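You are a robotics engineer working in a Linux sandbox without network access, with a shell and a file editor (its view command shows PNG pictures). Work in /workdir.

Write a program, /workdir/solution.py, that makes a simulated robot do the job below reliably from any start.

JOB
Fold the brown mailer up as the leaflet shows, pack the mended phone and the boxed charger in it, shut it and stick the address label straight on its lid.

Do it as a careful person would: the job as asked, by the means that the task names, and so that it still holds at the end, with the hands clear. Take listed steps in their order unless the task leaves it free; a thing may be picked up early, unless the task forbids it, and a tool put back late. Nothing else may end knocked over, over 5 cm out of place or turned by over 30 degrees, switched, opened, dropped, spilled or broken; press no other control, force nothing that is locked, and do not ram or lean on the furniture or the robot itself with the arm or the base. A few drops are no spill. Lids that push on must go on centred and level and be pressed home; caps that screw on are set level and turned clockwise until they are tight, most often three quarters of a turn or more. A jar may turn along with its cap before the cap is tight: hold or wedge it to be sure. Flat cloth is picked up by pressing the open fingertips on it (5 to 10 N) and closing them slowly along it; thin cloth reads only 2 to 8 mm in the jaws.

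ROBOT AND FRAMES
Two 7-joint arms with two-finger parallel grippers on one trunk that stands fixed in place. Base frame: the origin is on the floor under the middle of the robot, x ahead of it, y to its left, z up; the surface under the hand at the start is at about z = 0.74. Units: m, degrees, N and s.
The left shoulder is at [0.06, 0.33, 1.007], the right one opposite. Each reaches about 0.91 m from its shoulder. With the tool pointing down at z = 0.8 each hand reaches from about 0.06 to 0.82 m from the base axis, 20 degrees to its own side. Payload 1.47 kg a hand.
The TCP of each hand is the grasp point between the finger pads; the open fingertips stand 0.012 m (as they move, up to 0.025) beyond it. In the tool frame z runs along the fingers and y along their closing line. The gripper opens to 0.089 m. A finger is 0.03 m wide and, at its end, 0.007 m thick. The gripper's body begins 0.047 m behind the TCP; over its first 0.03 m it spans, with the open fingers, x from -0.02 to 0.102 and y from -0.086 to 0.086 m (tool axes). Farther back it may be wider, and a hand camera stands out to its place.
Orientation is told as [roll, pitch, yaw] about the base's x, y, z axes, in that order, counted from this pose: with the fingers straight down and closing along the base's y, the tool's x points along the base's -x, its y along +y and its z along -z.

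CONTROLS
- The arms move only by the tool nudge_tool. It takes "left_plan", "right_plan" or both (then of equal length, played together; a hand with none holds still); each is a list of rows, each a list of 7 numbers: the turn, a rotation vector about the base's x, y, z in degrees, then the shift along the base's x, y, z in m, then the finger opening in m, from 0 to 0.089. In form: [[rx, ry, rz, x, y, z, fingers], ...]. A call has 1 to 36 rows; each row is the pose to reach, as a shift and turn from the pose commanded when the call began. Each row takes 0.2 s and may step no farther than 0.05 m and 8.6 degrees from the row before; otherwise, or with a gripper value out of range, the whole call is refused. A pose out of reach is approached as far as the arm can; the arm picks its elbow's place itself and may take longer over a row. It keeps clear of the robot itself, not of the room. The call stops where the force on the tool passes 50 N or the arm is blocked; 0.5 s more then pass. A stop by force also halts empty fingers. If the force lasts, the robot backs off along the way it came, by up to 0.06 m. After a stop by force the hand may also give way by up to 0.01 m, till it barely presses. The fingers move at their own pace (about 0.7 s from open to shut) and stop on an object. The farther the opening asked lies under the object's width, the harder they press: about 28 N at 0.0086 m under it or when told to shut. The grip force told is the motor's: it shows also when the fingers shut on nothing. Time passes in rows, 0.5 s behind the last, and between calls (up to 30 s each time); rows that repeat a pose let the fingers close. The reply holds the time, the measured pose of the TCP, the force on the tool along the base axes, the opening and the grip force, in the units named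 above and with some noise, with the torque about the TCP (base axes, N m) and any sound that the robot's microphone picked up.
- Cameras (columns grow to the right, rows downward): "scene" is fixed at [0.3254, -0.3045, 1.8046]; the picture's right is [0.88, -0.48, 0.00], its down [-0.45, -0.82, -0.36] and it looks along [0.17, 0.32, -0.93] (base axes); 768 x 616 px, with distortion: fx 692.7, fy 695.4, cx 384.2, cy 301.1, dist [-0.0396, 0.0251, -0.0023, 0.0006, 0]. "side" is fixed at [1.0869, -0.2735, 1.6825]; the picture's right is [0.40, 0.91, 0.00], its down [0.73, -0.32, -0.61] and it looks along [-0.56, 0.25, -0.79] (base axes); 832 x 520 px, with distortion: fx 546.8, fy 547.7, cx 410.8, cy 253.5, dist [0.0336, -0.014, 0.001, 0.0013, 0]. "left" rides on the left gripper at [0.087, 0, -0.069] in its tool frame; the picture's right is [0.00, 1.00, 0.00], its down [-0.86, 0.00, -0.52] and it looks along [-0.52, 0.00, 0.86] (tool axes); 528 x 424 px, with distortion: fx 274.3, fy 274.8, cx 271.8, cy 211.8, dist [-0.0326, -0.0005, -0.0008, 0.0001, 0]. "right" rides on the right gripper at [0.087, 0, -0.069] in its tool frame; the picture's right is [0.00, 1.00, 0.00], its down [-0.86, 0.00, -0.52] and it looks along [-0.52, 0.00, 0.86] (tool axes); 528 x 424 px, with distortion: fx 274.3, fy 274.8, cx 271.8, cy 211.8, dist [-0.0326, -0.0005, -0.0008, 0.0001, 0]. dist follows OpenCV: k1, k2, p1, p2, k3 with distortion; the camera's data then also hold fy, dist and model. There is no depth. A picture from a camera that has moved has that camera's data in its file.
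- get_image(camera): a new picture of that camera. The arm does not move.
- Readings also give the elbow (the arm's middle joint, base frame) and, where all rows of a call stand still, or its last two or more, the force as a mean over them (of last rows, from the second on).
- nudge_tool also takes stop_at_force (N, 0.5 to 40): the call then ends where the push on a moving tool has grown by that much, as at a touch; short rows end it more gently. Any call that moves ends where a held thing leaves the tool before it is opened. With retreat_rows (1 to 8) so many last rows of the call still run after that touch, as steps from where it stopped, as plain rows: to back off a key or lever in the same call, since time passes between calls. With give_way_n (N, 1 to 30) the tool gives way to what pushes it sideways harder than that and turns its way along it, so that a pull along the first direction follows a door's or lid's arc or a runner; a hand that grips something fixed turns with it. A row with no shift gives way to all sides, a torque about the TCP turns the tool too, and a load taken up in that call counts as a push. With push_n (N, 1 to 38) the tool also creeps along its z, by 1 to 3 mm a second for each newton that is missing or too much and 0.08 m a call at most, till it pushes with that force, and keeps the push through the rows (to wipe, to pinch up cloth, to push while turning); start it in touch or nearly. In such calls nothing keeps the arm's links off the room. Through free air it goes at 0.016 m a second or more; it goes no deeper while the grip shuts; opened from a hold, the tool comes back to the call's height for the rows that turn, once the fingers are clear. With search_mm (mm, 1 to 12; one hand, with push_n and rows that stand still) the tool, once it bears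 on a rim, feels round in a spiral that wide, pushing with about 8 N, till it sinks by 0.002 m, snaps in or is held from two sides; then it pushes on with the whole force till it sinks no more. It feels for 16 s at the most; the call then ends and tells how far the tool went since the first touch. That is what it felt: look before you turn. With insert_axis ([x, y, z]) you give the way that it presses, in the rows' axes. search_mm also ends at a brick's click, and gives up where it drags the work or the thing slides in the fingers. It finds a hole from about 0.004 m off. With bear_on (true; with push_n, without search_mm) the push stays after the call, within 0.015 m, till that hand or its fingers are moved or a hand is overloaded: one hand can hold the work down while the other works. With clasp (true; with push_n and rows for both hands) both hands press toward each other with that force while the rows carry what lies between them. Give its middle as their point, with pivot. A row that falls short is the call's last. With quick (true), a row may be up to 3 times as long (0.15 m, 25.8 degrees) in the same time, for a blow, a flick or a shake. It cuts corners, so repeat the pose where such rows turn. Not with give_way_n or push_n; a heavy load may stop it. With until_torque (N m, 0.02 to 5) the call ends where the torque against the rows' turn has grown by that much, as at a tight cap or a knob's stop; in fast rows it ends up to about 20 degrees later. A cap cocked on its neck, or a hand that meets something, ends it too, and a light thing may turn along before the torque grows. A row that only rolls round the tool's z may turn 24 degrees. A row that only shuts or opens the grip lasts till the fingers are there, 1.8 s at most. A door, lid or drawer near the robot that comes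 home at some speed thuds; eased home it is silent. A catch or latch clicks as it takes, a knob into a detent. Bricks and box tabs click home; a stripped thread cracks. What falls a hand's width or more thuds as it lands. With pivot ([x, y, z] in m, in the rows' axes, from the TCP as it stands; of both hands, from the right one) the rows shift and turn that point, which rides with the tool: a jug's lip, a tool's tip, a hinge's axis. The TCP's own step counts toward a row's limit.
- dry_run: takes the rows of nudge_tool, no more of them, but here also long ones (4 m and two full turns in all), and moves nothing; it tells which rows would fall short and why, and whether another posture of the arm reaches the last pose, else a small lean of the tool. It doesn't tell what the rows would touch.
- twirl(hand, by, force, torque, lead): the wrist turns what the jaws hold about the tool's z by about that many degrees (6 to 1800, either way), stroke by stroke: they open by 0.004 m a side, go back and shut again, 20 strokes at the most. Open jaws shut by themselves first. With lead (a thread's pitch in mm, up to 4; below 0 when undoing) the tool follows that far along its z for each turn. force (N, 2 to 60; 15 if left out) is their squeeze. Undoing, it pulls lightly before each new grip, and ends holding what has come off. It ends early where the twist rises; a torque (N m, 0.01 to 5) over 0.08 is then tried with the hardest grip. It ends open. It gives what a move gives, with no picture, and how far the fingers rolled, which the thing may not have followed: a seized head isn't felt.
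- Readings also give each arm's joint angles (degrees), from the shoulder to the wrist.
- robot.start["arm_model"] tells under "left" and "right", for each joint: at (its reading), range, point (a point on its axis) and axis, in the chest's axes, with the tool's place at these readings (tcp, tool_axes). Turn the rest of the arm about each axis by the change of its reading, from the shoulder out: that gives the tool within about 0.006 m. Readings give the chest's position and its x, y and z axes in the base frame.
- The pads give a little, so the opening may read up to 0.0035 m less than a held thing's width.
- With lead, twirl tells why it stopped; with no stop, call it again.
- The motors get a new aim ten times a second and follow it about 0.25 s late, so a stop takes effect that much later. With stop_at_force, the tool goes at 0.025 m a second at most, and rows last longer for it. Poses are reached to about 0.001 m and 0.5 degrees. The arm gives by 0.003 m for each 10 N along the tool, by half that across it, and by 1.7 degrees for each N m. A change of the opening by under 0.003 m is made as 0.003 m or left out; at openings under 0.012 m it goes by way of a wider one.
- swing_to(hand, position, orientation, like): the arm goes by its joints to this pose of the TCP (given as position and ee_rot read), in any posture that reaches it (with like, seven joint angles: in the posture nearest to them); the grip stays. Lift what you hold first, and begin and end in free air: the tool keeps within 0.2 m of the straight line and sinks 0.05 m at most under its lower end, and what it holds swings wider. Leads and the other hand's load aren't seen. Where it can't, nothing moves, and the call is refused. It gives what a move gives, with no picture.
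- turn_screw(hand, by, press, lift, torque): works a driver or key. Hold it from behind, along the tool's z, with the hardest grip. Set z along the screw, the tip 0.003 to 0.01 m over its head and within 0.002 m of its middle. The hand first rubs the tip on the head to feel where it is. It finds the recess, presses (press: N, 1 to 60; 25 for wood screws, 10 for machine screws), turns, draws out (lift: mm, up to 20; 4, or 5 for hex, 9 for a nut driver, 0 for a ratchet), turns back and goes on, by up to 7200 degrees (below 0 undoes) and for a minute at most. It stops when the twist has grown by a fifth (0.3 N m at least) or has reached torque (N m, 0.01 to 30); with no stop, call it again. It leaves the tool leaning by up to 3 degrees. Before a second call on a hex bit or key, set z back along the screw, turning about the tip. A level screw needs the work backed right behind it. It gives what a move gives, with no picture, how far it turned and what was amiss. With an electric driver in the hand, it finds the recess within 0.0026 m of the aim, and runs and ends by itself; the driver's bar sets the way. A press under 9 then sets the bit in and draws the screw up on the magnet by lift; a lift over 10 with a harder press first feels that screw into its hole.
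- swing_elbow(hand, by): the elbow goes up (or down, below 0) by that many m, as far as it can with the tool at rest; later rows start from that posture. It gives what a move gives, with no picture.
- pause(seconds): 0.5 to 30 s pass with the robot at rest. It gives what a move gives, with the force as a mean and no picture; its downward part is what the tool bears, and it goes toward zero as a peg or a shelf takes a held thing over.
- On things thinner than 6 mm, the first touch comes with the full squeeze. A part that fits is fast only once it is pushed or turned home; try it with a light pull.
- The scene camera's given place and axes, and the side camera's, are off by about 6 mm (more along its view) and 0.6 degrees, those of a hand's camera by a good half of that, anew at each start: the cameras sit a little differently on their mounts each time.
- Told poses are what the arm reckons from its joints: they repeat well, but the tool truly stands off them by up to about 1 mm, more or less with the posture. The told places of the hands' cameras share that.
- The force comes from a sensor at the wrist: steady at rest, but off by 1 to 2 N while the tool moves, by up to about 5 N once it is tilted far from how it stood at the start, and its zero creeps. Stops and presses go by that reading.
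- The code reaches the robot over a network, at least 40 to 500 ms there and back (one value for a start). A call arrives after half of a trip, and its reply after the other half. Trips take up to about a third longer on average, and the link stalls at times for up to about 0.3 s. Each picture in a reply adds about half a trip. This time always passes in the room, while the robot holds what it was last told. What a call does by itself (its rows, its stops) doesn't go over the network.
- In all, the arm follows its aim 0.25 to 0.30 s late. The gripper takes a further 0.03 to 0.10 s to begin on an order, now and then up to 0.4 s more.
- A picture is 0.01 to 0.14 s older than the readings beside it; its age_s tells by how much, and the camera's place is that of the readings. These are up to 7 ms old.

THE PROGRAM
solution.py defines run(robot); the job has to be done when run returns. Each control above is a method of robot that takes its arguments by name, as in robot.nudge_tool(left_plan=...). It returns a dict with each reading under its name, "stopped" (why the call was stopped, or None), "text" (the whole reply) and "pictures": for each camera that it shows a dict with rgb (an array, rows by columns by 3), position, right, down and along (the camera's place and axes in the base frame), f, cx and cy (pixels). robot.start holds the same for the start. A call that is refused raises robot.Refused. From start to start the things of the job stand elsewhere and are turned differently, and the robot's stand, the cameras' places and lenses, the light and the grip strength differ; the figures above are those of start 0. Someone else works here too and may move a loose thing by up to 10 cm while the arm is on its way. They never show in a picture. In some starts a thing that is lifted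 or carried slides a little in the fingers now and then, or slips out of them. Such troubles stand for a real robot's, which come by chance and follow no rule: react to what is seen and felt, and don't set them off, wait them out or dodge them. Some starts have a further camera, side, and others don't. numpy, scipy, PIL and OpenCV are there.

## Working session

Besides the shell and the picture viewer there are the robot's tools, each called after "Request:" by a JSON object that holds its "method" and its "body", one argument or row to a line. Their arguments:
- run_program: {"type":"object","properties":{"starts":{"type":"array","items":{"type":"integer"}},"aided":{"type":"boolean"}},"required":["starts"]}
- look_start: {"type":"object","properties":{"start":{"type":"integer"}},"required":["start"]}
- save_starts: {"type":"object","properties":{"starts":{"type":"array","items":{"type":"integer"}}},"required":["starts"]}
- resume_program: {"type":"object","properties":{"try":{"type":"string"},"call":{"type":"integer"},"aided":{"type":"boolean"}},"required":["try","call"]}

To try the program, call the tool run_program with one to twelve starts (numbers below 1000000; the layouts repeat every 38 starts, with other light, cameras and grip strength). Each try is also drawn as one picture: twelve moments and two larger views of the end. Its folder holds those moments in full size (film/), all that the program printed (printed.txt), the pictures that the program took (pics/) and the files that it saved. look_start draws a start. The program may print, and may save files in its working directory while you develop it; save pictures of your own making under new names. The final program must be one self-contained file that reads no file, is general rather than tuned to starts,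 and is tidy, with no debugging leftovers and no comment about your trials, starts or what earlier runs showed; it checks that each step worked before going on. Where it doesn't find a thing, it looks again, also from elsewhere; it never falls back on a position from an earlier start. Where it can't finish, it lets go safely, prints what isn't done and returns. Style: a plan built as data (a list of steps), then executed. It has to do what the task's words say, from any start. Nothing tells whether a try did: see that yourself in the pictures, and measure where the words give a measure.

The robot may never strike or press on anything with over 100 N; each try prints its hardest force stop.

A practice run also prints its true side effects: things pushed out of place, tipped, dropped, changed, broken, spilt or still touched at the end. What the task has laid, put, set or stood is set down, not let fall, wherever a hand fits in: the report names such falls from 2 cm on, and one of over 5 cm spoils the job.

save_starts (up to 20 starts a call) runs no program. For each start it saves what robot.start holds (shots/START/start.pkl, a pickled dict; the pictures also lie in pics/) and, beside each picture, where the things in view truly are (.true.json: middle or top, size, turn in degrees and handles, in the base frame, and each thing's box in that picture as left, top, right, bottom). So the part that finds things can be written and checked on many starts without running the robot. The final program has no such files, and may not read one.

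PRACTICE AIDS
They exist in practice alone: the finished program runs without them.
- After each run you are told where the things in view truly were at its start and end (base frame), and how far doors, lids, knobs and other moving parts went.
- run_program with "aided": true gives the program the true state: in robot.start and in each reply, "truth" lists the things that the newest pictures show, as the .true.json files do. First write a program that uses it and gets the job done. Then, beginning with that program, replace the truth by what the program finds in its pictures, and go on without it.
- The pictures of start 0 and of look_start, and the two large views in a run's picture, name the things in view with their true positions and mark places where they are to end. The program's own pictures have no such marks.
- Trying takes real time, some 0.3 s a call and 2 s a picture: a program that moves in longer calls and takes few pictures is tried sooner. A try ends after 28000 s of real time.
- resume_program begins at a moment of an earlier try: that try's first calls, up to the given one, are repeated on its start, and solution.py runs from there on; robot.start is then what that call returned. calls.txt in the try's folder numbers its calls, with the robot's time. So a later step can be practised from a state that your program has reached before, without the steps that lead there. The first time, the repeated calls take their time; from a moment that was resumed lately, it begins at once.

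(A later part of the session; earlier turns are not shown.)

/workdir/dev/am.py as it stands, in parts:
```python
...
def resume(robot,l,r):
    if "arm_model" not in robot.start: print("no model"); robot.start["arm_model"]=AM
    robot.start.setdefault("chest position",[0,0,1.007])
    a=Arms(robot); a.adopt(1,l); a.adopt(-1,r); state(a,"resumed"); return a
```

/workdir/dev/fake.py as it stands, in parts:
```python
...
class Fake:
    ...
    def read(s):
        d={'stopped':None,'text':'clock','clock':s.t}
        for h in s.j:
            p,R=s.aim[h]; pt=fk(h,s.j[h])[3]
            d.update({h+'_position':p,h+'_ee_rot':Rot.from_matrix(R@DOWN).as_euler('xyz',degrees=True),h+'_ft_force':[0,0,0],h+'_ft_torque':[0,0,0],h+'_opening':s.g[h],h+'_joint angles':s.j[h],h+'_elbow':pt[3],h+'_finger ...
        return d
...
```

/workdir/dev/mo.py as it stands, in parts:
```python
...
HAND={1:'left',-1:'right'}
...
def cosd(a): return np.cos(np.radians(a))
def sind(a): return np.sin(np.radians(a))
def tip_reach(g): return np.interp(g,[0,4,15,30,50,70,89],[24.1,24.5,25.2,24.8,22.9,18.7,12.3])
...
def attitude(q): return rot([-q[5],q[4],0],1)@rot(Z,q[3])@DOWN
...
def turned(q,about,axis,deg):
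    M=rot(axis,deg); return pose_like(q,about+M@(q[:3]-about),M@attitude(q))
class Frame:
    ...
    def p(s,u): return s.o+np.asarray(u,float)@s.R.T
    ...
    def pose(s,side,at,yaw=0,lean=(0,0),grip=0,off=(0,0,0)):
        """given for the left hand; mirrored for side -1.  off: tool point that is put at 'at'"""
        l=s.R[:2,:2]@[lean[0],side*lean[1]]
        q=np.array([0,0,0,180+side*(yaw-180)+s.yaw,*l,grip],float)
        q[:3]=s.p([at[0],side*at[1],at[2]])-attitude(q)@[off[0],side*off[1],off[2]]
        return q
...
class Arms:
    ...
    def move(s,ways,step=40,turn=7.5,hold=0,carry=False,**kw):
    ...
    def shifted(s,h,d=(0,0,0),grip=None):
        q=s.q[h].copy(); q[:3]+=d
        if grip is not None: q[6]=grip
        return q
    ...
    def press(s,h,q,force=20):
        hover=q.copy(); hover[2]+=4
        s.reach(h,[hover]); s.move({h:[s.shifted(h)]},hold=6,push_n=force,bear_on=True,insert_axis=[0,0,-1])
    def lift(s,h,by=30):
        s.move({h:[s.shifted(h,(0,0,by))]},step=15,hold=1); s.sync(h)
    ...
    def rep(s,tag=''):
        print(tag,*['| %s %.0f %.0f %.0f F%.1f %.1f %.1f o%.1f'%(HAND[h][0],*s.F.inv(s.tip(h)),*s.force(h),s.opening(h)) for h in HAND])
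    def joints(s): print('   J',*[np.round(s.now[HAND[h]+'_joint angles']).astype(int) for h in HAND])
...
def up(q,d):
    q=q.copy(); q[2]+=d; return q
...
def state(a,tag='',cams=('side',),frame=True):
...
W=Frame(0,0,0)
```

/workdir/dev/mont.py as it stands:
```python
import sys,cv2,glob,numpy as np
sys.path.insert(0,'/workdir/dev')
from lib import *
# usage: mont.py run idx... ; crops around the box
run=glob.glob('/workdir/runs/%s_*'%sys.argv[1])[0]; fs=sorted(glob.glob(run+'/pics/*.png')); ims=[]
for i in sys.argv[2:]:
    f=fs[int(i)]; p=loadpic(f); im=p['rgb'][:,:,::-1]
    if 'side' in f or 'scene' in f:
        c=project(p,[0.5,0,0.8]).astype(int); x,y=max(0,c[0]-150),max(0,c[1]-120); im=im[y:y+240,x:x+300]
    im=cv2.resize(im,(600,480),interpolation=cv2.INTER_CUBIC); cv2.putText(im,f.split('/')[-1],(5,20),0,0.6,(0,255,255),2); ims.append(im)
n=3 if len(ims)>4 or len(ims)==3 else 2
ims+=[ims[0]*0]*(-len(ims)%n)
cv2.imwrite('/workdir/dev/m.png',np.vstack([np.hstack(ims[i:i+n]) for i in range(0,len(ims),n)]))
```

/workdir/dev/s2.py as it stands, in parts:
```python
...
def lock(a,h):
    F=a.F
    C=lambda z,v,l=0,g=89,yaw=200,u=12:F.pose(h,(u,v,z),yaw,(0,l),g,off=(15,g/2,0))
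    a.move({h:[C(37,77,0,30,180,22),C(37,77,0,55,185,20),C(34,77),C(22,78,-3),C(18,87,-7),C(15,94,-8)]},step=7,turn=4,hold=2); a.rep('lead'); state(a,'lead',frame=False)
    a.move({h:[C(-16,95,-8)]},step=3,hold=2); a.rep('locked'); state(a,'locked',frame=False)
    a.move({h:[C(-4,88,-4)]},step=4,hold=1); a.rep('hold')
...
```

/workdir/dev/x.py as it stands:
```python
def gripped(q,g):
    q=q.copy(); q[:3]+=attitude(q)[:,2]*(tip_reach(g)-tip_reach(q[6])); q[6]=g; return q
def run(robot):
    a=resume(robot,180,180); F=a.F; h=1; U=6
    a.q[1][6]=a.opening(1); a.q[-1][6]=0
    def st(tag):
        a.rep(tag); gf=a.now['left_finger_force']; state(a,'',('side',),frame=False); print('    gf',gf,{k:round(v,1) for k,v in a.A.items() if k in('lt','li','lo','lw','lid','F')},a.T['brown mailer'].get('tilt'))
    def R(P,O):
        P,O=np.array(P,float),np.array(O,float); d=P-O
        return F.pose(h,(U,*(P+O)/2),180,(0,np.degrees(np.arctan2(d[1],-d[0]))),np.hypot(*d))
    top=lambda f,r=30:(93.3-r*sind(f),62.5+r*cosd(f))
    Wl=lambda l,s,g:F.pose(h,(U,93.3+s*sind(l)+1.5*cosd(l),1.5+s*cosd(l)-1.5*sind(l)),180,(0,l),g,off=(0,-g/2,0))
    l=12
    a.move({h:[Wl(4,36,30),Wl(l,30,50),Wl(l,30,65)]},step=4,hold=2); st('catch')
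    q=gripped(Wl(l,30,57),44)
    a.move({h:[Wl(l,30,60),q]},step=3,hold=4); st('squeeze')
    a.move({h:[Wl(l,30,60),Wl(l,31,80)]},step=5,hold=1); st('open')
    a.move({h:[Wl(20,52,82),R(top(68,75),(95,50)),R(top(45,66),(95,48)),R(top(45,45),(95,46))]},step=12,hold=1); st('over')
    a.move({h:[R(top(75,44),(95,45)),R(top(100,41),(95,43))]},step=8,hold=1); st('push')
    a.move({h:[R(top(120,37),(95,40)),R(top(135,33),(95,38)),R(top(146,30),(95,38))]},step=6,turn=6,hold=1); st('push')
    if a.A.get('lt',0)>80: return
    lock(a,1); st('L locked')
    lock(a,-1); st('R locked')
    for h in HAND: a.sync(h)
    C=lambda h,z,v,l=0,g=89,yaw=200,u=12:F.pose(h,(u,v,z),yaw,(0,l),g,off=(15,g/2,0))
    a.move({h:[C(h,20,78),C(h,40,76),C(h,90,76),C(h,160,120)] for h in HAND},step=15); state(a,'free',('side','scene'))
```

Request:
{"method": "resume_program", "body": {
  "try": "065_start5",
  "call": 179,
  "aided": true
}}

```text
start 5: the program ran to its end; ended at 311 s after 13 calls; force stops 0; side effects: post box right side is still touched; post box right inner is still touched; post box left side is still touched; post box left inner is still touched; picture: runs/068_start5/film.png
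truly, at the start (base frame, m): brown mailer middle [0.543, 0.072, 0.741], turned -89.0 degrees; mended phone middle [0.687, -0.282, 0.754], turned 139.0 degrees; brown mailer inside top [0.547, 0.072, 0.743], turned -89.0 degrees; boxed charger middle [0.764, -0.194, 0.756], turned 139.0 degrees; address label middle [0.672, 0.381, 0.815], turned -55.0 degrees; brown mailer left front ear middle [0.461, 0.183, 0.741], turned to -0.0 degrees (shut 90.0, open 0.0); brown mailer front wall middle [0.461, 0.071, 0.741], turned to 0.0 degrees (shut 90.0, open 0.0); brown mailer left outer wall middle [0.541, 0.196, 0.741], turned to -0.0 degrees (shut 90.0, open 0.0); brown mailer left wall top middle [0.541, 0.229, 0.741], turned to -0.0 degrees (shut 90.0, open 0.0); brown mailer left inner wall middle [0.54, 0.262, 0.741], turned to -0.0 degrees (shut 90.0, open 0.0); brown mailer left back ear middle [0.622, 0.185, 0.741], turned to 0.0 degrees (shut 90.0, open 0.0); brown mailer right front ear middle [0.463, -0.042, 0.741], turned to -0.0 degrees (shut 90.0, open 0.0); brown mailer back wall middle [0.625, 0.073, 0.741], turned to -0.0 degrees (shut 90.0, open 0.0); brown mailer right outer wall middle [0.544, -0.052, 0.741], turned to -0.0 degrees (shut 90.0, open 0.0); brown mailer right wall top middle [0.544, -0.086, 0.741], turned to -0.0 degrees (shut 90.0, open 0.0); brown mailer left lid wing middle [0.704, 0.178, 0.741], turned to 0.0 degrees (shut 90.0, open 0.0)
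truly, at the end (base frame, m): brown mailer middle [0.462, -0.005, 0.741], turned -91.0 degrees; mended phone middle [0.687, -0.282, 0.754], turned 139.0 degrees; boxed charger middle [0.764, -0.194, 0.756], turned 139.0 degrees; address label middle [0.672, 0.381, 0.815], turned -55.0 degrees; brown mailer right wall top middle [0.46, -0.095, 0.804], turned to 69.2 degrees (shut 90.0, open 0.0); brown mailer left wall top middle [0.465, 0.085, 0.802], turned to 97.5 degrees (shut 90.0, open 0.0); brown mailer left inner wall middle [0.464, 0.071, 0.774], turned to 61.8 degrees (shut 90.0, open 0.0); brown mailer right outer wall middle [0.46, -0.098, 0.772], turned to 90.0 degrees (shut 90.0, open 0.0); brown mailer left outer wall middle [0.465, 0.089, 0.772], turned to 90.1 degrees (shut 90.0, open 0.0); brown mailer right back ear middle [0.491, -0.095, 0.772], turned to 89.5 degrees (shut 90.0, open 0.0); brown mailer left back ear middle [0.496, 0.085, 0.772], turned to 89.6 degrees (shut 90.0, open 0.0); brown mailer right lid wing middle [0.519, -0.11, 0.852], turned to 1.0 degrees (shut 90.0, open 0.0); brown mailer left lid wing middle [0.525, 0.098, 0.852], turned to -1.1 degrees (shut 90.0, open 0.0); brown mailer back wall middle [0.516, -0.006, 0.772], turned to 85.4 degrees (shut 90.0, open 0.0); brown mailer front wall middle [0.41, -0.003, 0.772], turned to 88.2 degrees (shut 90.0, open 0.0); brown mailer lid middle [0.522, -0.006, 0.852], turned to 0.8 degrees (shut 90.0, open 0.0)
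truly, parts that move: brown mailer left front ear turns from 90 (shut) to 0 (open) degrees: -0 at the start, -0 to -0 on the way, -0 at the end; brown mailer front wall turns from 90 (shut) to 0 (open) degrees: 0 at the start, 0 to 90.5 on the way, 88.2 at the end; brown mailer left outer wall turns from 90 (shut) to 0 (open) degrees: -0 at the start, -0 to 90.4 on the way, 90.1 at the end; brown mailer left wall top turns from 90 (shut) to 0 (open) degrees: -0 at the start, -0 to 98 on the way, 97.5 at the end; brown mailer left inner wall turns from 90 (shut) to 0 (open) degrees: -0 at the start, -0 to 61.8 on the way, 61.8 at the end; brown mailer left back ear turns from 90 (shut) to 0 (open) degrees: 0 at the start, 0 to 90 on the way, 89.6 at the end; brown mailer right front ear turns from 90 (shut) to 0 (open) degrees: -0 at the start, -0 to 89.5 on the way, 89.5 at the end; brown mailer back wall turns from 90 (shut) to 0 (open) degrees: -0 at the start, -0 to 85.6 on the way, 85.4 at the end
## resumed [0.462, -0.004, 0.741] -92.0 0 F=90 B=86 lbe=90 rbe=90 lo=90 lt=98 li=55 ro=90 rt=69
catch | l 5 70 34 F-0.9 0.3 1.4 o65.1 | r 6 -90 37 F-1.4 -0.4 9.7 o9.1
    gf 0.3 {'F': 90.5, 'lo': 85.1, 'lt': 81.7, 'li': 36.8, 'lw': -1.4} 0
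squeeze | l 6 74 32 F-0.2 1.8 1.0 o42.3 | r 6 -90 37 F-1.7 -0.9 10.0 o9.1
    gf 2.0 {'F': 90.5, 'lo': 88.4, 'lt': 87.2, 'li': 43.4, 'lw': -1.4} 0
open | l 6 64 39 F-0.1 2.9 2.7 o80.1 | r 6 -90 37 F-1.8 -1.0 10.0 o9.1
    gf 0.6 {'F': 90.4, 'lid': 0.3, 'lo': 76.0, 'lt': 52.8, 'li': 25.6, 'lw': -1.4} 0
over | l 5 80 67 F-0.7 1.0 0.5 o59.2 | r 7 -90 37 F-1.8 -1.7 10.3 o9.1
    gf 0.7 {'lo': 84.9, 'lt': 52.1, 'li': 25.5, 'lw': -1.1} 0
push | l 6 75 47 F-0.5 0.9 1.2 o44.1 | r 7 -90 37 F-1.4 -1.4 10.0 o9.1
    gf 0.6 {'lid': 0.8, 'lo': 86.0, 'lt': 78.1, 'li': 33.9, 'lw': -1.1} 0
push | l 6 85 37 F-0.4 -0.6 3.7 o18.5 | r 7 -90 37 F-1.2 -1.2 9.8 o9.1
    gf 2.0 {'F': 88.2, 'lid': 0.8, 'lo': 90.1, 'lt': 97.5, 'li': 61.8, 'lw': -1.1} 0
```

```bash
cd /workdir
python3 - <<'E'
s=open('/workdir/dev/x.py').read()
i=s.index("    l=12"); j=s.index("    a.move({h:[R(top(75,44)")
s=s[:i]+'''    l=20
    a.move({h:[Wl(2,42,45),Wl(8,50,80),Wl(l,55,80)]},step=10,hold=0)
    a.move({h:[Wl(l,55,68),gripped(Wl(l,55,63),52)]},step=3,hold=3); st('squeeze')
    a.move({h:[gripped(Wl(l,48,63),57),gripped(Wl(l,30,62),56),gripped(Wl(l,16,58),52)]},step=6,hold=1); st('drag')
    a.move({h:[Wl(l,24,60),Wl(l,26,80)]},step=5,hold=1); st('open')
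    a.move({h:[Wl(20,52,82),R(top(68,75),(95,50)),R(top(45,66),(95,48)),R(top(45,45),(95,46))]},step=12,hold=1); st('over')
'''+s[j:]
open('/workdir/dev/x.py','w').write(s)
E
dev/mk
```

```text
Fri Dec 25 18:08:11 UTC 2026
```

Request:
{"method": "resume_program", "body": {
  "try": "065_start5",
  "call": 179,
  "aided": true
}}

```text
start 5: the program ran to its end; ended at 334 s after 29 calls; force stops 0; side effects: none; picture: runs/069_start5/film.png
truly, at the start (base frame, m): brown mailer middle [0.543, 0.072, 0.741], turned -89.0 degrees; mended phone middle [0.687, -0.282, 0.754], turned 139.0 degrees; brown mailer inside top [0.547, 0.072, 0.743], turned -89.0 degrees; boxed charger middle [0.764, -0.194, 0.756], turned 139.0 degrees; address label middle [0.672, 0.381, 0.815], turned -55.0 degrees; brown mailer left front ear middle [0.461, 0.183, 0.741], turned to -0.0 degrees (shut 90.0, open 0.0); brown mailer front wall middle [0.461, 0.071, 0.741], turned to 0.0 degrees (shut 90.0, open 0.0); brown mailer left outer wall middle [0.541, 0.196, 0.741], turned to -0.0 degrees (shut 90.0, open 0.0); brown mailer left wall top middle [0.541, 0.229, 0.741], turned to -0.0 degrees (shut 90.0, open 0.0); brown mailer left inner wall middle [0.54, 0.262, 0.741], turned to -0.0 degrees (shut 90.0, open 0.0); brown mailer left back ear middle [0.622, 0.185, 0.741], turned to 0.0 degrees (shut 90.0, open 0.0); brown mailer right front ear middle [0.463, -0.042, 0.741], turned to -0.0 degrees (shut 90.0, open 0.0); brown mailer back wall middle [0.625, 0.073, 0.741], turned to -0.0 degrees (shut 90.0, open 0.0); brown mailer right outer wall middle [0.544, -0.052, 0.741], turned to -0.0 degrees (shut 90.0, open 0.0); brown mailer right wall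 top middle [0.544, -0.086, 0.741], turned to -0.0 degrees (shut 90.0, open 0.0); brown mailer left lid wing middle [0.704, 0.178, 0.741], turned to 0.0 degrees (shut 90.0, open 0.0)
truly, at the end (base frame, m): brown mailer middle [0.46, -0.005, 0.741], turned -91.0 degrees; mended phone middle [0.687, -0.282, 0.754], turned 139.0 degrees; brown mailer inside top [0.464, -0.005, 0.743], turned -91.0 degrees; boxed charger middle [0.764, -0.194, 0.756], turned 139.0 degrees; address label middle [0.672, 0.381, 0.815], turned -55.0 degrees; brown mailer left lid wing middle [0.515, 0.099, 0.852], turned to 0.1 degrees (shut 90.0, open 0.0); brown mailer right lid wing middle [0.512, -0.11, 0.852], turned to 1.5 degrees (shut 90.0, open 0.0); brown mailer right wall top middle [0.458, -0.095, 0.802], turned to 94.5 degrees (shut 90.0, open 0.0); brown mailer left wall top middle [0.461, 0.085, 0.802], turned to 94.1 degrees (shut 90.0, open 0.0); brown mailer right outer wall middle [0.458, -0.098, 0.772], turned to 89.6 degrees (shut 90.0, open 0.0); brown mailer left outer wall middle [0.461, 0.089, 0.772], turned to 89.6 degrees (shut 90.0, open 0.0); brown mailer right inner wall middle [0.458, -0.091, 0.772], turned to 84.8 degrees (shut 90.0, open 0.0); brown mailer left front ear middle [0.432, 0.086, 0.771], turned to 89.4 degrees (shut 90.0, open 0.0); brown mailer left inner wall middle [0.461, 0.082, 0.772], turned to 85.2 degrees (shut 90.0, open 0.0); brown mailer right back ear middle [0.488, -0.095, 0.771], turned to 89.4 degrees (shut 90.0, open 0.0); brown mailer left back ear middle [0.49, 0.085, 0.771], turned to 89.4 degrees (shut 90.0, open 0.0)
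truly, parts that move: brown mailer left front ear turns from 90 (shut) to 0 (open) degrees: -0 at the start, -0 to 89.4 on the way, 89.4 at the end; brown mailer front wall turns from 90 (shut) to 0 (open) degrees: 0 at the start, 0 to 90.5 on the way, 88.3 at the end; brown mailer left outer wall turns from 90 (shut) to 0 (open) degrees: -0 at the start, -0 to 90.4 on the way, 89.6 at the end; brown mailer left wall top turns from 90 (shut) to 0 (open) degrees: -0 at the start, -4.7 to 98 on the way, 94.1 at the end; brown mailer left inner wall turns from 90 (shut) to 0 (open) degrees: -0 at the start, -0 to 114.6 on the way, 85.2 at the end; brown mailer left back ear turns from 90 (shut) to 0 (open) degrees: 0 at the start, 0 to 90 on the way, 89.4 at the end; brown mailer right front ear turns from 90 (shut) to 0 (open) degrees: -0 at the start, -0 to 89.6 on the way, 89.5 at the end; brown mailer back wall turns from 90 (shut) to 0 (open) degrees: -0 at the start, -0 to 88.4 on the way, 88.4 at the end
## resumed [0.462, -0.004, 0.741] -92.0 0 F=90 B=86 lbe=90 rbe=90 lo=90 lt=98 li=55 ro=90 rt=69
squeeze | l 5 84 61 F-0.4 2.1 0.5 o62.3 | r 7 -90 37 F-1.6 -1.4 10.1 o9.1
    gf 26.2 {'F': 88.9, 'lo': 67.8, 'lt': 1.3, 'li': 81.7, 'lw': -1.4} 1
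drag | l 7 77 29 F-2.4 8.1 8.6 o60.5 | r 7 -91 37 F-0.1 -2.5 10.0 o9.1
    gf 18.0 {'lo': 65.2, 'lt': -4.7, 'li': 114.6, 'lw': -1.1} 0
open | l 6 67 37 F0.7 2.2 2.2 o80.1 | r 7 -91 37 F-0.8 -2.8 10.4 o9.1
    gf 0.4 {'lo': 66.9, 'lt': 18.0, 'li': 59.0, 'lw': 0.2} 0
over | l 5 79 68 F-0.4 1.2 0.2 o58.4 | r 7 -91 37 F-0.2 -2.5 10.0 o9.1
    gf 0.9 {'lo': 86.0, 'lt': 18.0, 'li': 58.4, 'lw': 0.3} 0
push | l 5 75 47 F0.3 1.1 1.4 o43.7 | r 7 -91 37 F-0.4 -2.3 9.4 o9.1
    gf 0.8 {'F': 85.4, 'lo': 86.5, 'lt': 41.1, 'li': 74.7, 'lw': 0.3} 0
push | l 5 86 35 F-0.6 0.2 1.8 o18.5 | r 7 -91 37 F-0.3 -2.2 10.0 o9.1
    gf 0.8 {'F': 85.3, 'lid': 0.9, 'lo': 88.8, 'lt': 61.0, 'li': 102.8, 'lw': 0.3} 0
lead | l -17 125 21 F0.0 -7.4 4.3 o89.2 | r 7 -88 37 F0.0 2.9 8.4 o9.1
## lead [0.463, -0.002, 0.742] -92.0 0 F=85 B=85 lbe=90 rbe=90 lo=90 lt=70 li=110 ro=90 rt=69 ri=111 lw=8
  note: ['heard: click']
locked | l -15 124 7 F-11.2 0.4 39.8 o89.2 | r 7 -88 37 F1.1 3.4 7.0 o9.1
## locked [0.463, -0.002, 0.741] -92.0 0 F=85 B=85 lbe=89 rbe=90 lo=90 lt=95 li=85 ro=90 rt=69 ri=111
hold | l -16 121 6 F-2.8 -0.8 19.3 o88.9 | r 7 -88 37 F0.2 3.0 7.9 o9.5
L locked | l -16 121 6 F-2.8 -0.8 19.3 o88.9 | r 7 -88 37 F0.2 3.0 7.9 o9.5
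    gf 0.0 {'F': 85.4, 'lid': -0.2, 'lo': 89.5, 'lt': 95.0, 'li': 85.4} 0
lead | l -15 120 5 F-1.3 -3.7 18.4 o88.9 | r -18 -122 19 F-0.1 11.3 4.6 o89.2
## lead [0.463, -0.003, 0.742] -92.0 0 F=88 B=88 lbe=89 rbe=90 lo=90 lt=95 li=85 ro=90 rt=68 ri=112 rw=4
  note: ['heard: click']
locked | l -15 120 6 F-0.4 -4.2 17.3 o88.9 | r -15 -121 7 F-13.5 2.5 44.6 o89.2
## locked [0.464, -0.003, 0.741] -91.0 0 F=88 B=88 lbe=89 rbe=89 lo=90 lt=95 li=85 ro=90 rt=95 ri=85 rw=2
hold | l -15 120 6 F-1.2 -3.9 18.0 o88.9 | r -16 -119 5 F-4.7 2.5 23.6 o88.9
R locked | l -15 120 6 F-1.2 -3.9 18.0 o88.9 | r -16 -119 5 F-4.7 2.5 23.6 o88.9
    gf 0.1 {'F': 88.3, 'lo': 89.5, 'lt': 95.0, 'li': 85.4, 'lw': 0.4} 0
## free [0.46, -0.005, 0.741] -91.0 0 lfe=89 lbe=89 rbe=89 lo=90 lt=94 li=85 ro=90 rt=94 ri=85
```

```bash
cd /workdir; cp dev/x.py dev/x069.py
tail -3 runs/069_start5/calls.txt; ls runs/069_start5/pics | tail -3; python3 dev/mont.py 069 -1 -2
```

```text
206 333.9 s nudge_tool
207 334.1 s get_image
208 334.1 s get_image
250_side.png
251_scene.json
251_scene.png
```

View /workdir/runs/069_start5/film.png

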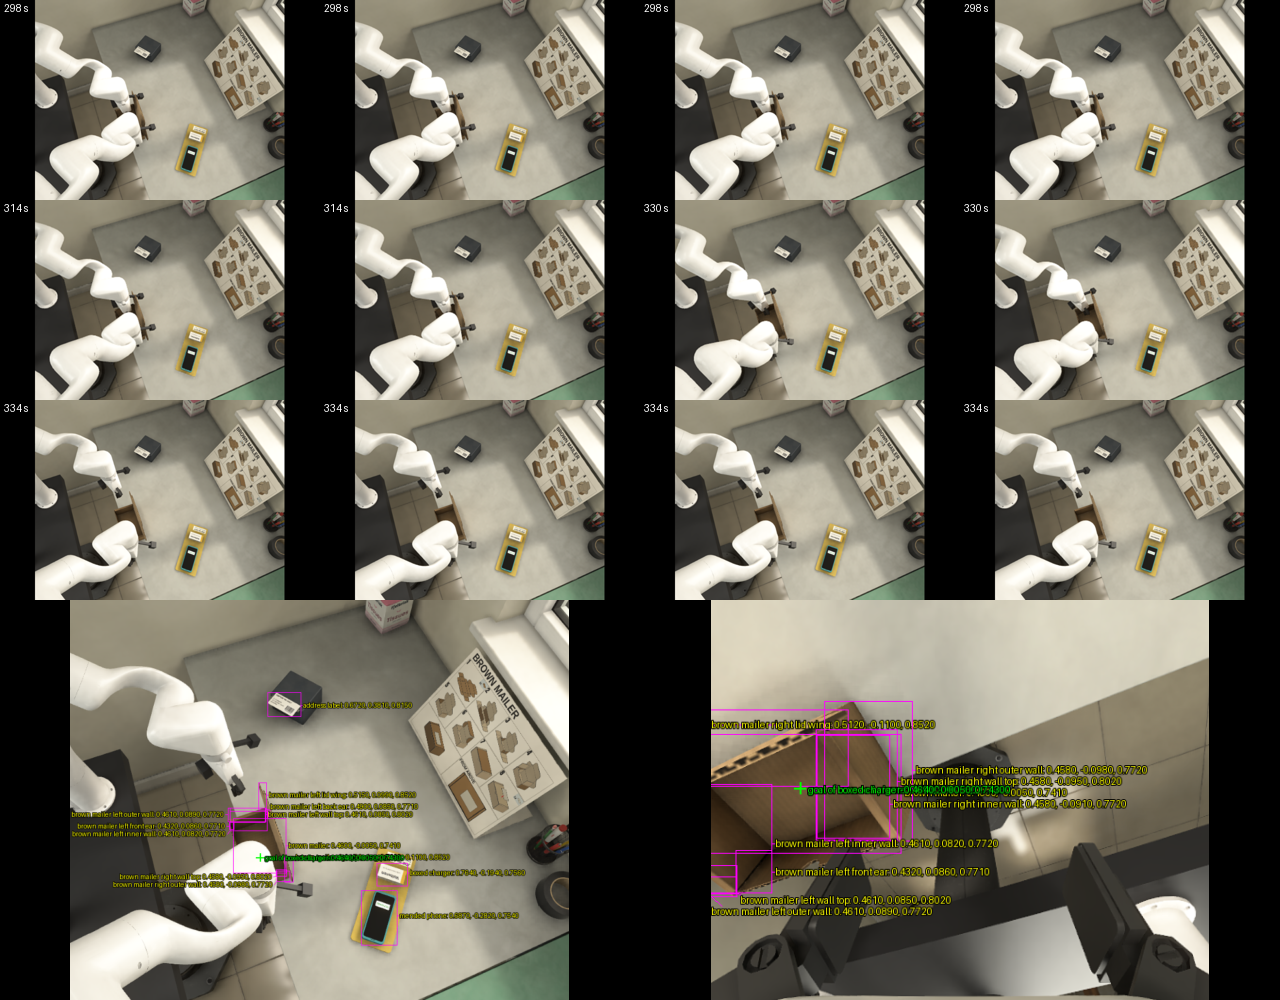

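```bash
cd /workdir
cat > dev/s3.py <<'E'
def gripped(q,g):
    q=q.copy(); q[:3]+=attitude(q)[:,2]*(tip_reach(g)-tip_reach(q[6])); q[6]=g; return q
def ridge(a,h,u=-20,force=20):
    q=a.F.pose(h,(u,95,63.5),270,(0,25),42,off=(-9,0,0))
    a.move({h:[a.F.pose(h,(u-10,125,130),270,(0,25),42),up(q,15)]}); a.press(h,q,force); a.rep('ridge')
def wing(a,h,lid=55):
    F=a.F
    def P(w,d=36,back=9,n=2):
        u=lid-d*sind(w)+n*cosd(w)+6.5*(w<90); v=82+d*cosd(w)+n*sind(w); g=max(lid+back-u,0)
        return F.pose(h,(u,v,124),270,(0,52),g,off=(-15,-g/2*SG,0))
    a.move({h:[F.pose(h,(20,175,175),270,(0,52),0),F.pose(h,(lid+20,170,150),270,(0,52),0),F.pose(h,(lid+20,118,124),270,(0,52),0,off=(-15,0,0))]},hold=1); a.rep('behind')
    a.move({h:[P(w) for w in (0,20,40,60,80,100,120)]},step=10,hold=1); a.rep('120'); state(a,'120',frame=False)
    a.move({h:[P(135,34,6),P(150,33,4),F.pose(h,(lid-1.5,52,124),270,(0,52),0,off=(-15,0,0))]},step=8,hold=4); a.rep('flat'); state(a,'flat',frame=False)
    a.move({h:[P(150,33,5),P(130,34,9),P(105,40,9),P(80,45,9),F.pose(h,(25,150,160),270,(0,52),50)]},step=14,hold=1); state(a,'wing',('side','scene'))
def tuck(a,h,lid=57):
    F=a.F
    def P(t,k,g=0):
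        c=np.array([53.2-100*sind(t),62.5+100*cosd(t)]); d=t+k; p=c+18*np.array([-sind(d),cosd(d)])
        return F.pose(h,(p[0],30,p[1]),270,(-d,0),g)
    a.move({h:[F.pose(h,(20,170,250),270,(0,20),40),up(P(-2,0,40),60),P(-2,0,40)]},hold=1)
    a.move({h:[P(-2,0,0)]},hold=4); a.rep('pinch'); state(a,'pinch',frame=False)
    a.move({h:[P(-2-t*48,t*50) for t in np.linspace(0,1,6)[1:]]},step=12,hold=1); a.rep('half'); state(a,'half',frame=False)
    a.move({h:[P(-50-t*45,50+t*62) for t in np.linspace(0,1,6)[1:]]},step=12,hold=1); a.rep('back'); state(a,'back',('side','scene'),frame=False)
    a.move({h:[P(-95+t*45,112-t*52) for t in np.linspace(0,1,5)[1:]]},step=15)
    a.move({h:[P(-50,60,30)]},hold=2); a.move({h:[a.shifted(h,(-10,0,60))]},hold=1); state(a,'tuck',('side','scene'))
SG=1
E
cat > dev/x.py <<'E'
def run(robot):
    global SG
    a=resume(robot,200,200); F=a.F
    q=F.pose(1,(0,0,0),270); SG=1 if attitude(q)[0,1]>0 else -1; print('SG',SG)
    a.move({h:[F.pose(h,(-10,170,180),215,grip=60),F.pose(h,(-25,170,170),270,(0,25),42)] for h in HAND}); a.joints()
    ridge(a,-1); state(a,'held'); wing(a,1); a.joints()
    ridge(a,1); a.lift(-1,30); state(a,'held'); wing(a,-1); tuck(a,-1); a.joints()
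E
sed -i 's#dev/s2.py dev/am.py#dev/s2.py dev/s3.py dev/am.py#' dev/mk; dev/mk; python3 - <<'E'
exec(open('/workdir/dev/mo.py').read())
for h in (1,-1):
    q=W.pose(h,(0,100,100),270,(0,52),20); print(attitude(q).round(2))
E
```

```text
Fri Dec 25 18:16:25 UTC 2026
[[ 0.    1.    0.  ]
 [ 0.62 -0.   -0.79]
 [-0.79  0.   -0.62]]
[[-0.   -1.    0.  ]
 [-0.62  0.    0.79]
 [-0.79  0.   -0.62]]
```

Request:
{"method": "resume_program", "body": {
  "try": "069_start5",
  "call": 208,
  "aided": true
}}

```text
start 5: the program ran to its end; ended at 387 s after 41 calls; force stops 0; side effects: post box left dust is still touched; post box does not stay where it was left; picture: runs/070_start5/film.png
truly, at the start (base frame, m): brown mailer middle [0.543, 0.072, 0.741], turned -89.0 degrees; mended phone middle [0.687, -0.282, 0.754], turned 139.0 degrees; brown mailer inside top [0.547, 0.072, 0.743], turned -89.0 degrees; boxed charger middle [0.764, -0.194, 0.756], turned 139.0 degrees; address label middle [0.672, 0.381, 0.815], turned -55.0 degrees; brown mailer left front ear middle [0.461, 0.183, 0.741], turned to -0.0 degrees (shut 90.0, open 0.0); brown mailer front wall middle [0.461, 0.071, 0.741], turned to 0.0 degrees (shut 90.0, open 0.0); brown mailer left outer wall middle [0.541, 0.196, 0.741], turned to -0.0 degrees (shut 90.0, open 0.0); brown mailer left wall top middle [0.541, 0.229, 0.741], turned to -0.0 degrees (shut 90.0, open 0.0); brown mailer left inner wall middle [0.54, 0.262, 0.741], turned to -0.0 degrees (shut 90.0, open 0.0); brown mailer left back ear middle [0.622, 0.185, 0.741], turned to 0.0 degrees (shut 90.0, open 0.0); brown mailer right front ear middle [0.463, -0.042, 0.741], turned to -0.0 degrees (shut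 90.0, open 0.0); brown mailer back wall middle [0.625, 0.073, 0.741], turned to -0.0 degrees (shut 90.0, open 0.0); brown mailer right outer wall middle [0.544, -0.052, 0.741], turned to -0.0 degrees (shut 90.0, open 0.0); brown mailer right wall top middle [0.544, -0.086, 0.741], turned to -0.0 degrees (shut 90.0, open 0.0); brown mailer left lid wing middle [0.704, 0.178, 0.741], turned to 0.0 degrees (shut 90.0, open 0.0)
truly, at the end (base frame, m): brown mailer middle [0.385, 0.018, 0.73], turned -89.0 degrees; mended phone middle [0.687, -0.282, 0.754], turned 139.0 degrees; boxed charger middle [0.764, -0.194, 0.756], turned 139.0 degrees; address label middle [0.672, 0.381, 0.815], turned -55.0 degrees; brown mailer left lid wing middle [0.387, 0.125, 0.842], turned to 12.8 degrees (shut 90.0, open 0.0); brown mailer left outer wall middle [0.376, 0.112, 0.758], turned to 89.6 degrees (shut 90.0, open 0.0); brown mailer lid middle [0.393, 0.021, 0.846], turned to 13.0 degrees (shut 90.0, open 0.0); brown mailer back wall middle [0.426, 0.02, 0.774], turned to 90.9 degrees (shut 90.0, open 0.0); brown mailer tuck flap middle [0.355, 0.022, 0.913], turned to 0.0 degrees (shut 90.0, open 0.0); brown mailer front wall middle [0.327, 0.018, 0.745], turned to 89.5 degrees (shut 90.0, open 0.0); brown mailer right lid wing middle [0.394, -0.083, 0.849], turned to -0.8 degrees (shut 90.0, open 0.0); brown mailer right wall top middle [0.37, -0.071, 0.791], turned to 93.5 degrees (shut 90.0, open 0.0); brown mailer right back ear middle [0.406, -0.071, 0.768], turned to 89.5 degrees (shut 90.0, open 0.0); brown mailer right outer wall middle [0.378, -0.075, 0.762], turned to 89.6 degrees (shut 90.0, open 0.0); yellow job board middle [0.723, -0.241, 0.743], turned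 139.0 degrees
truly, parts that move: brown mailer left front ear turns from 90 (shut) to 0 (open) degrees: -0 at the start, -0 to 89.4 on the way, 89.4 at the end; brown mailer front wall turns from 90 (shut) to 0 (open) degrees: 0 at the start, 0 to 90.5 on the way, 89.5 at the end; brown mailer left outer wall turns from 90 (shut) to 0 (open) degrees: -0 at the start, -0 to 90.4 on the way, 89.6 at the end; brown mailer left wall top turns from 90 (shut) to 0 (open) degrees: -0 at the start, -4.7 to 98 on the way, 93.9 at the end; brown mailer left inner wall turns from 90 (shut) to 0 (open) degrees: -0 at the start, -0 to 114.6 on the way, 85.4 at the end; brown mailer left back ear turns from 90 (shut) to 0 (open) degrees: 0 at the start, 0 to 90 on the way, 89.5 at the end; brown mailer right front ear turns from 90 (shut) to 0 (open) degrees: -0 at the start, -0 to 90 on the way, 90 at the end; brown mailer back wall turns from 90 (shut) to 0 (open) degrees: -0 at the start, -0 to 91.1 on the way, 90.9 at the end
## resumed [0.46, -0.005, 0.741] -91.0 0 lfe=89 lbe=89 rbe=89 lo=90 lt=94 li=85 ro=90 rt=94 ri=85
SG 1
   J [ 36 -14 -24 140  25  50  86] [ 22 -14 -12 141  28  51  84]
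ridge | l -25 170 171 F-0.4 0.2 0.4 o42.3 | r -19 -102 58 F-5.1 -1.3 19.7 o43.7
## held [0.46, -0.005, 0.741] -91.0 0 F=89 B=89 rfe=90 rbe=90 lt=94 ro=90 rt=94 ri=85
behind | l 76 128 113 F-0.6 0.0 0.3 o0.0 | r -19 -102 58 F-5.3 -1.4 19.7 o43.7
120 | l 43 75 113 F0.3 1.3 2.7 o40.9 | r -19 -104 57 F-5.1 -4.4 20.5 o44.1
## 120 [0.445, 0.001, 0.742] -80.0 3 B=91 lid=7 lbe=90 rbe=90 lt=94 ro=90 rt=94 ri=85 lw=7
flat | l 54 64 116 F-0.8 4.6 8.3 o0.0 | r -20 -106 33 F0.4 -3.8 2.3 o43.0
## flat [0.457, -0.002, 0.741] -85.0 0 lid=6 lbe=90 rbe=90 lo=90 lt=94 li=85 ro=90 rt=94 ri=86 lw=12
## wing [0.435, 0.01, 0.741] -77.0 0 F=89 B=91 rbe=90 lt=94 ro=90 rt=94 ri=86
   J [ 35   6 -36 130  64  67  49] [ 28   9  -5 141  53  30  68]
ridge | l -20 104 69 F-9.7 5.0 19.1 o43.0 | r -23 -115 33 F0.1 0.0 0.1 o42.0
## held [0.399, 0.014, 0.73] -80.0 23 B=91 lfe=89 rbe=90 lo=90 lt=94 li=85 ro=90 rt=94 lw=3
behind | l 9 92 69 F-9.5 4.5 18.9 o43.0 | r 75 -127 112 F-0.2 -0.1 0.1 o0.0
120 | l 9 92 68 F-10.0 4.0 19.9 o43.0 | r 43 -75 113 F-0.1 -0.1 0.0 o41.6
## 120 [0.396, 0.014, 0.731] -82.0 20 B=91 lid=5 lfe=89 rbe=90 lo=90 lt=94 li=85 ro=90 rt=94 lw=5
flat | l 9 91 68 F-9.4 3.0 19.0 o43.0 | r 54 -61 112 F0.1 -0.3 0.2 o0.0
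## flat [0.395, 0.015, 0.732] -83.0 19 B=91 lid=7 lfe=89 rbe=90 lo=90 lt=94 li=85 ro=90 rt=94 lw=6
## wing [0.392, 0.016, 0.733] -84.0 16 F=89 B=91 lid=13 lfe=89 rbe=90 lo=90 lt=94 li=85 ro=90 rt=94 lw=9
pinch | l 10 89 67 F-8.9 2.1 19.5 o42.0 | r 58 -30 180 F-0.1 -0.1 0.4 o0.0
## pinch [0.389, 0.017, 0.732] -86.0 16 F=89 B=91 lid=13 rbe=90 lo=90 ro=90 rt=94 lw=11
half | l 10 89 67 F-8.6 1.2 20.0 o42.0 | r 130 -30 144 F-0.1 -0.1 0.3 o0.0
## half [0.388, 0.017, 0.731] -87.0 16 F=90 B=91 lid=13 rbe=90 lo=90 ro=90 rt=94 lw=11
back | l 10 89 67 F-9.2 2.9 20.4 o42.0 | r 148 -30 71 F0.1 -0.2 0.3 o0.0
## back [0.387, 0.018, 0.731] -88.0 16 F=90 B=91 lid=13 rbe=90 lo=90 ro=90 rt=94 lw=12
## tuck [0.385, 0.018, 0.73] -89.0 16 F=90 B=91 lid=13 rbe=90 lo=90 ro=90 rt=94 lw=13
   J [ 47  -6 -16 154  51  21  86] [ 32  10   7 107  -8  54 127]
```

```bash
cd /workdir
python3 - <<'E'
s=open('/workdir/dev/s3.py').read()
i=s.index("def ridge"); j=s.index("def wing")
s=s[:i]+'''def front(a,h,v=45):
    P=lambda z,g:a.F.pose(h,(-52,v,z),270,grip=g)
    a.move({h:[a.F.pose(h,(-56,130,130),270,grip=30),P(100,30),P(38,30)]},hold=1)
    a.move({h:[P(38,0)]},hold=3); a.move({h:[P(32,0)]},step=3,hold=1); a.rep('front')
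def unfront(a,h):
    F=a.F; a.move({h:[a.shifted(h,(0,0,5))]}); a.move({h:[a.shifted(h,grip=24)]},hold=2)
    a.move({h:[a.shifted(h,(0,0,60)),F.pose(h,(-50,150,150),270,grip=24)]})
def carry(a,h,goal):
    F=a.F; q=turned(a.q[h],F.o,Z,goal.yaw-F.yaw); q[:2]+=(goal.o-F.o)[:2]
    a.move({h:[up(a.q[h],4),up(q,4)]},step=12,hold=1); a.move({h:[q]},hold=1); a.F=goal
'''+s[j:]
s=s.replace("*SG","").replace("SG=1\n","").replace("(p[0],30,p[1])","(p[0],45,p[1])")
open('/workdir/dev/s3.py','w').write(s)
E
cat > dev/x.py <<'E'
def run(robot):
    a=resume(robot,200,200); F=a.F
    a.move({h:[F.pose(h,(-10,170,180),215,grip=60),F.pose(h,(-45,170,170),270,grip=30)] for h in HAND})
    front(a,-1); state(a,'held'); carry(a,-1,Frame(505,0,0)); state(a,'carried'); wing(a,1); a.joints()
    front(a,1,55); unfront(a,-1); state(a,'held'); wing(a,-1); tuck(a,-1); a.joints()
E
sed -i 's/front(a,-1); state/front(a,-1,55); state/' dev/x.py; dev/mk
```

```text
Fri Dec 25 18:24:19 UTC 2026
```

Request:
{"method": "resume_program", "body": {
  "try": "069_start5",
  "call": 208,
  "aided": true
}}

```text
start 5: the program crashed; ended at 363 s after 20 calls; force stops 0; side effects: post box front is still touched; picture: runs/071_start5/film.png
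truly, at the start (base frame, m): brown mailer middle [0.543, 0.072, 0.741], turned -89.0 degrees; mended phone middle [0.687, -0.282, 0.754], turned 139.0 degrees; brown mailer inside top [0.547, 0.072, 0.743], turned -89.0 degrees; boxed charger middle [0.764, -0.194, 0.756], turned 139.0 degrees; address label middle [0.672, 0.381, 0.815], turned -55.0 degrees; brown mailer left front ear middle [0.461, 0.183, 0.741], turned to -0.0 degrees (shut 90.0, open 0.0); brown mailer front wall middle [0.461, 0.071, 0.741], turned to 0.0 degrees (shut 90.0, open 0.0); brown mailer left outer wall middle [0.541, 0.196, 0.741], turned to -0.0 degrees (shut 90.0, open 0.0); brown mailer left wall top middle [0.541, 0.229, 0.741], turned to -0.0 degrees (shut 90.0, open 0.0); brown mailer left inner wall middle [0.54, 0.262, 0.741], turned to -0.0 degrees (shut 90.0, open 0.0); brown mailer left back ear middle [0.622, 0.185, 0.741], turned to 0.0 degrees (shut 90.0, open 0.0); brown mailer right front ear middle [0.463, -0.042, 0.741], turned to -0.0 degrees (shut 90.0, open 0.0); brown mailer back wall middle [0.625, 0.073, 0.741], turned to -0.0 degrees (shut 90.0, open 0.0); brown mailer right outer wall middle [0.544, -0.052, 0.741], turned to -0.0 degrees (shut 90.0, open 0.0); brown mailer right wall top middle [0.544, -0.086, 0.741], turned to -0.0 degrees (shut 90.0, open 0.0); brown mailer left lid wing middle [0.704, 0.178, 0.741], turned to 0.0 degrees (shut 90.0, open 0.0)
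truly, at the end (base frame, m): brown mailer middle [0.507, 0.0, 0.742], turned -90.0 degrees; mended phone middle [0.687, -0.282, 0.754], turned 139.0 degrees; brown mailer inside top [0.511, 0.0, 0.743], turned -90.0 degrees; boxed charger middle [0.764, -0.194, 0.756], turned 139.0 degrees; address label middle [0.672, 0.381, 0.815], turned -55.0 degrees; brown mailer right front ear middle [0.477, -0.09, 0.77], turned to 89.4 degrees (shut 90.0, open 0.0); brown mailer left front ear middle [0.478, 0.09, 0.77], turned to 89.4 degrees (shut 90.0, open 0.0); brown mailer left wall top middle [0.507, 0.09, 0.802], turned to 93.2 degrees (shut 90.0, open 0.0); brown mailer right wall top middle [0.506, -0.091, 0.802], turned to 93.4 degrees (shut 90.0, open 0.0); brown mailer front wall middle [0.455, 0.0, 0.772], turned to 90.2 degrees (shut 90.0, open 0.0); brown mailer right inner wall middle [0.506, -0.087, 0.772], turned to 85.9 degrees (shut 90.0, open 0.0); brown mailer left inner wall middle [0.507, 0.086, 0.772], turned to 86.1 degrees (shut 90.0, open 0.0); brown mailer right outer wall middle [0.506, -0.094, 0.772], turned to 89.6 degrees (shut 90.0, open 0.0); brown mailer left outer wall middle [0.507, 0.093, 0.772], turned to 89.6 degrees (shut 90.0, open 0.0); brown mailer left back ear middle [0.536, 0.09, 0.771], turned to 89.4 degrees (shut 90.0, open 0.0); brown mailer left lid wing middle [0.537, 0.08, 0.853], turned to 93.3 degrees (shut 90.0, open 0.0)
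truly, parts that move: brown mailer left front ear turns from 90 (shut) to 0 (open) degrees: -0 at the start, -0 to 89.5 on the way, 89.4 at the end; brown mailer front wall turns from 90 (shut) to 0 (open) degrees: 0 at the start, 0 to 91.3 on the way, 90.2 at the end; brown mailer left outer wall turns from 90 (shut) to 0 (open) degrees: -0 at the start, -0 to 89.6 on the way, 89.6 at the end; brown mailer left wall top turns from 90 (shut) to 0 (open) degrees: -0 at the start, -0 to 94.1 on the way, 93.2 at the end; brown mailer left inner wall turns from 90 (shut) to 0 (open) degrees: -0 at the start, -0 to 86.1 on the way, 86.1 at the end; brown mailer left back ear turns from 90 (shut) to 0 (open) degrees: 0 at the start, 0 to 89.5 on the way, 89.4 at the end; brown mailer right front ear turns from 90 (shut) to 0 (open) degrees: -0 at the start, -0 to 89.5 on the way, 89.4 at the end; brown mailer back wall turns from 90 (shut) to 0 (open) degrees: -0 at the start, -0 to 90.1 on the way, 90.1 at the end
## resumed [0.46, -0.005, 0.741] -91.0 0 lfe=89 rfe=89 rbe=89 lo=90 lt=94 li=85 ro=90 rt=94 ri=85
front | l -45 170 170 F-0.4 0.2 0.6 o29.7 | r -51 -54 37 F-4.1 -2.9 12.9 o2.8
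## held [0.46, -0.004, 0.742] -91.0 2 F=91 B=89 lfe=90 rfe=90 rbe=89 ro=90 rt=94 ri=85
## carried [0.504, 0.0, 0.742] -90.0 0 F=91 B=89 lfe=90 rfe=90 rbe=89 li=85 ro=90 rt=94 ri=85
behind | l 75 128 113 F-0.4 0.1 0.4 o0.0 | r -51 -54 38 F-2.7 -1.7 12.0 o2.8
120 | l 44 76 113 F-0.4 1.8 0.4 o41.3 | r -50 -55 38 F-1.8 -0.6 11.3 o3.2
## 120 [0.506, -0.001, 0.742] -91.0 0 F=90 rfe=90 lbe=90 lo=90 lt=94 li=86 ro=90 rt=94 ri=85 lw=120
flat | l 54 65 113 F-0.6 6.1 1.0 o6.3 | r -50 -55 38 F-1.8 -2.8 11.6 o3.2
## flat [0.507, -0.002, 0.742] -91.0 0 F=90 rfe=89 lbe=90 lt=93 li=86 ro=90 rt=94 ri=86 lw=172
## wing [0.506, -0.001, 0.742] -90.0 0 F=90 B=90 lfe=89 rfe=89 lt=93 ro=90 rt=93 ri=86 lw=93
   J [ 30  13 -33 122  65  71  51] [ 27  17   8 126  -4  37 128]
front | l -51 55 39 F-5.2 4.4 15.8 o3.2 | r -51 -54 37 F0.8 -1.5 9.6 o2.8
Traceback (most recent call last):
  File "solution.py", line 327, in run
    front(a,1,55); unfront(a,-1,55); state(a,'held'); wing(a,-1); tuck(a,-1); a.joints()
                   ~~~~~~~^^^^^^^^^
TypeError: unfront() takes 2 positional arguments but 3 were given
```

```bash
cd /workdir; tail -1 runs/071_start5/calls.txt
cat > dev/x.py <<'E'
def run(robot):
    a=resume(robot,270,270); F=a.F
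    a.q[1][2]-=5; a.move({1:[a.q[1]]})
    unfront(a,-1); state(a,'held'); wing(a,-1); tuck(a,-1); a.joints()
E
dev/mk
```

```text
228 363.3 s nudge_tool
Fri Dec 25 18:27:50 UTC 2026
```

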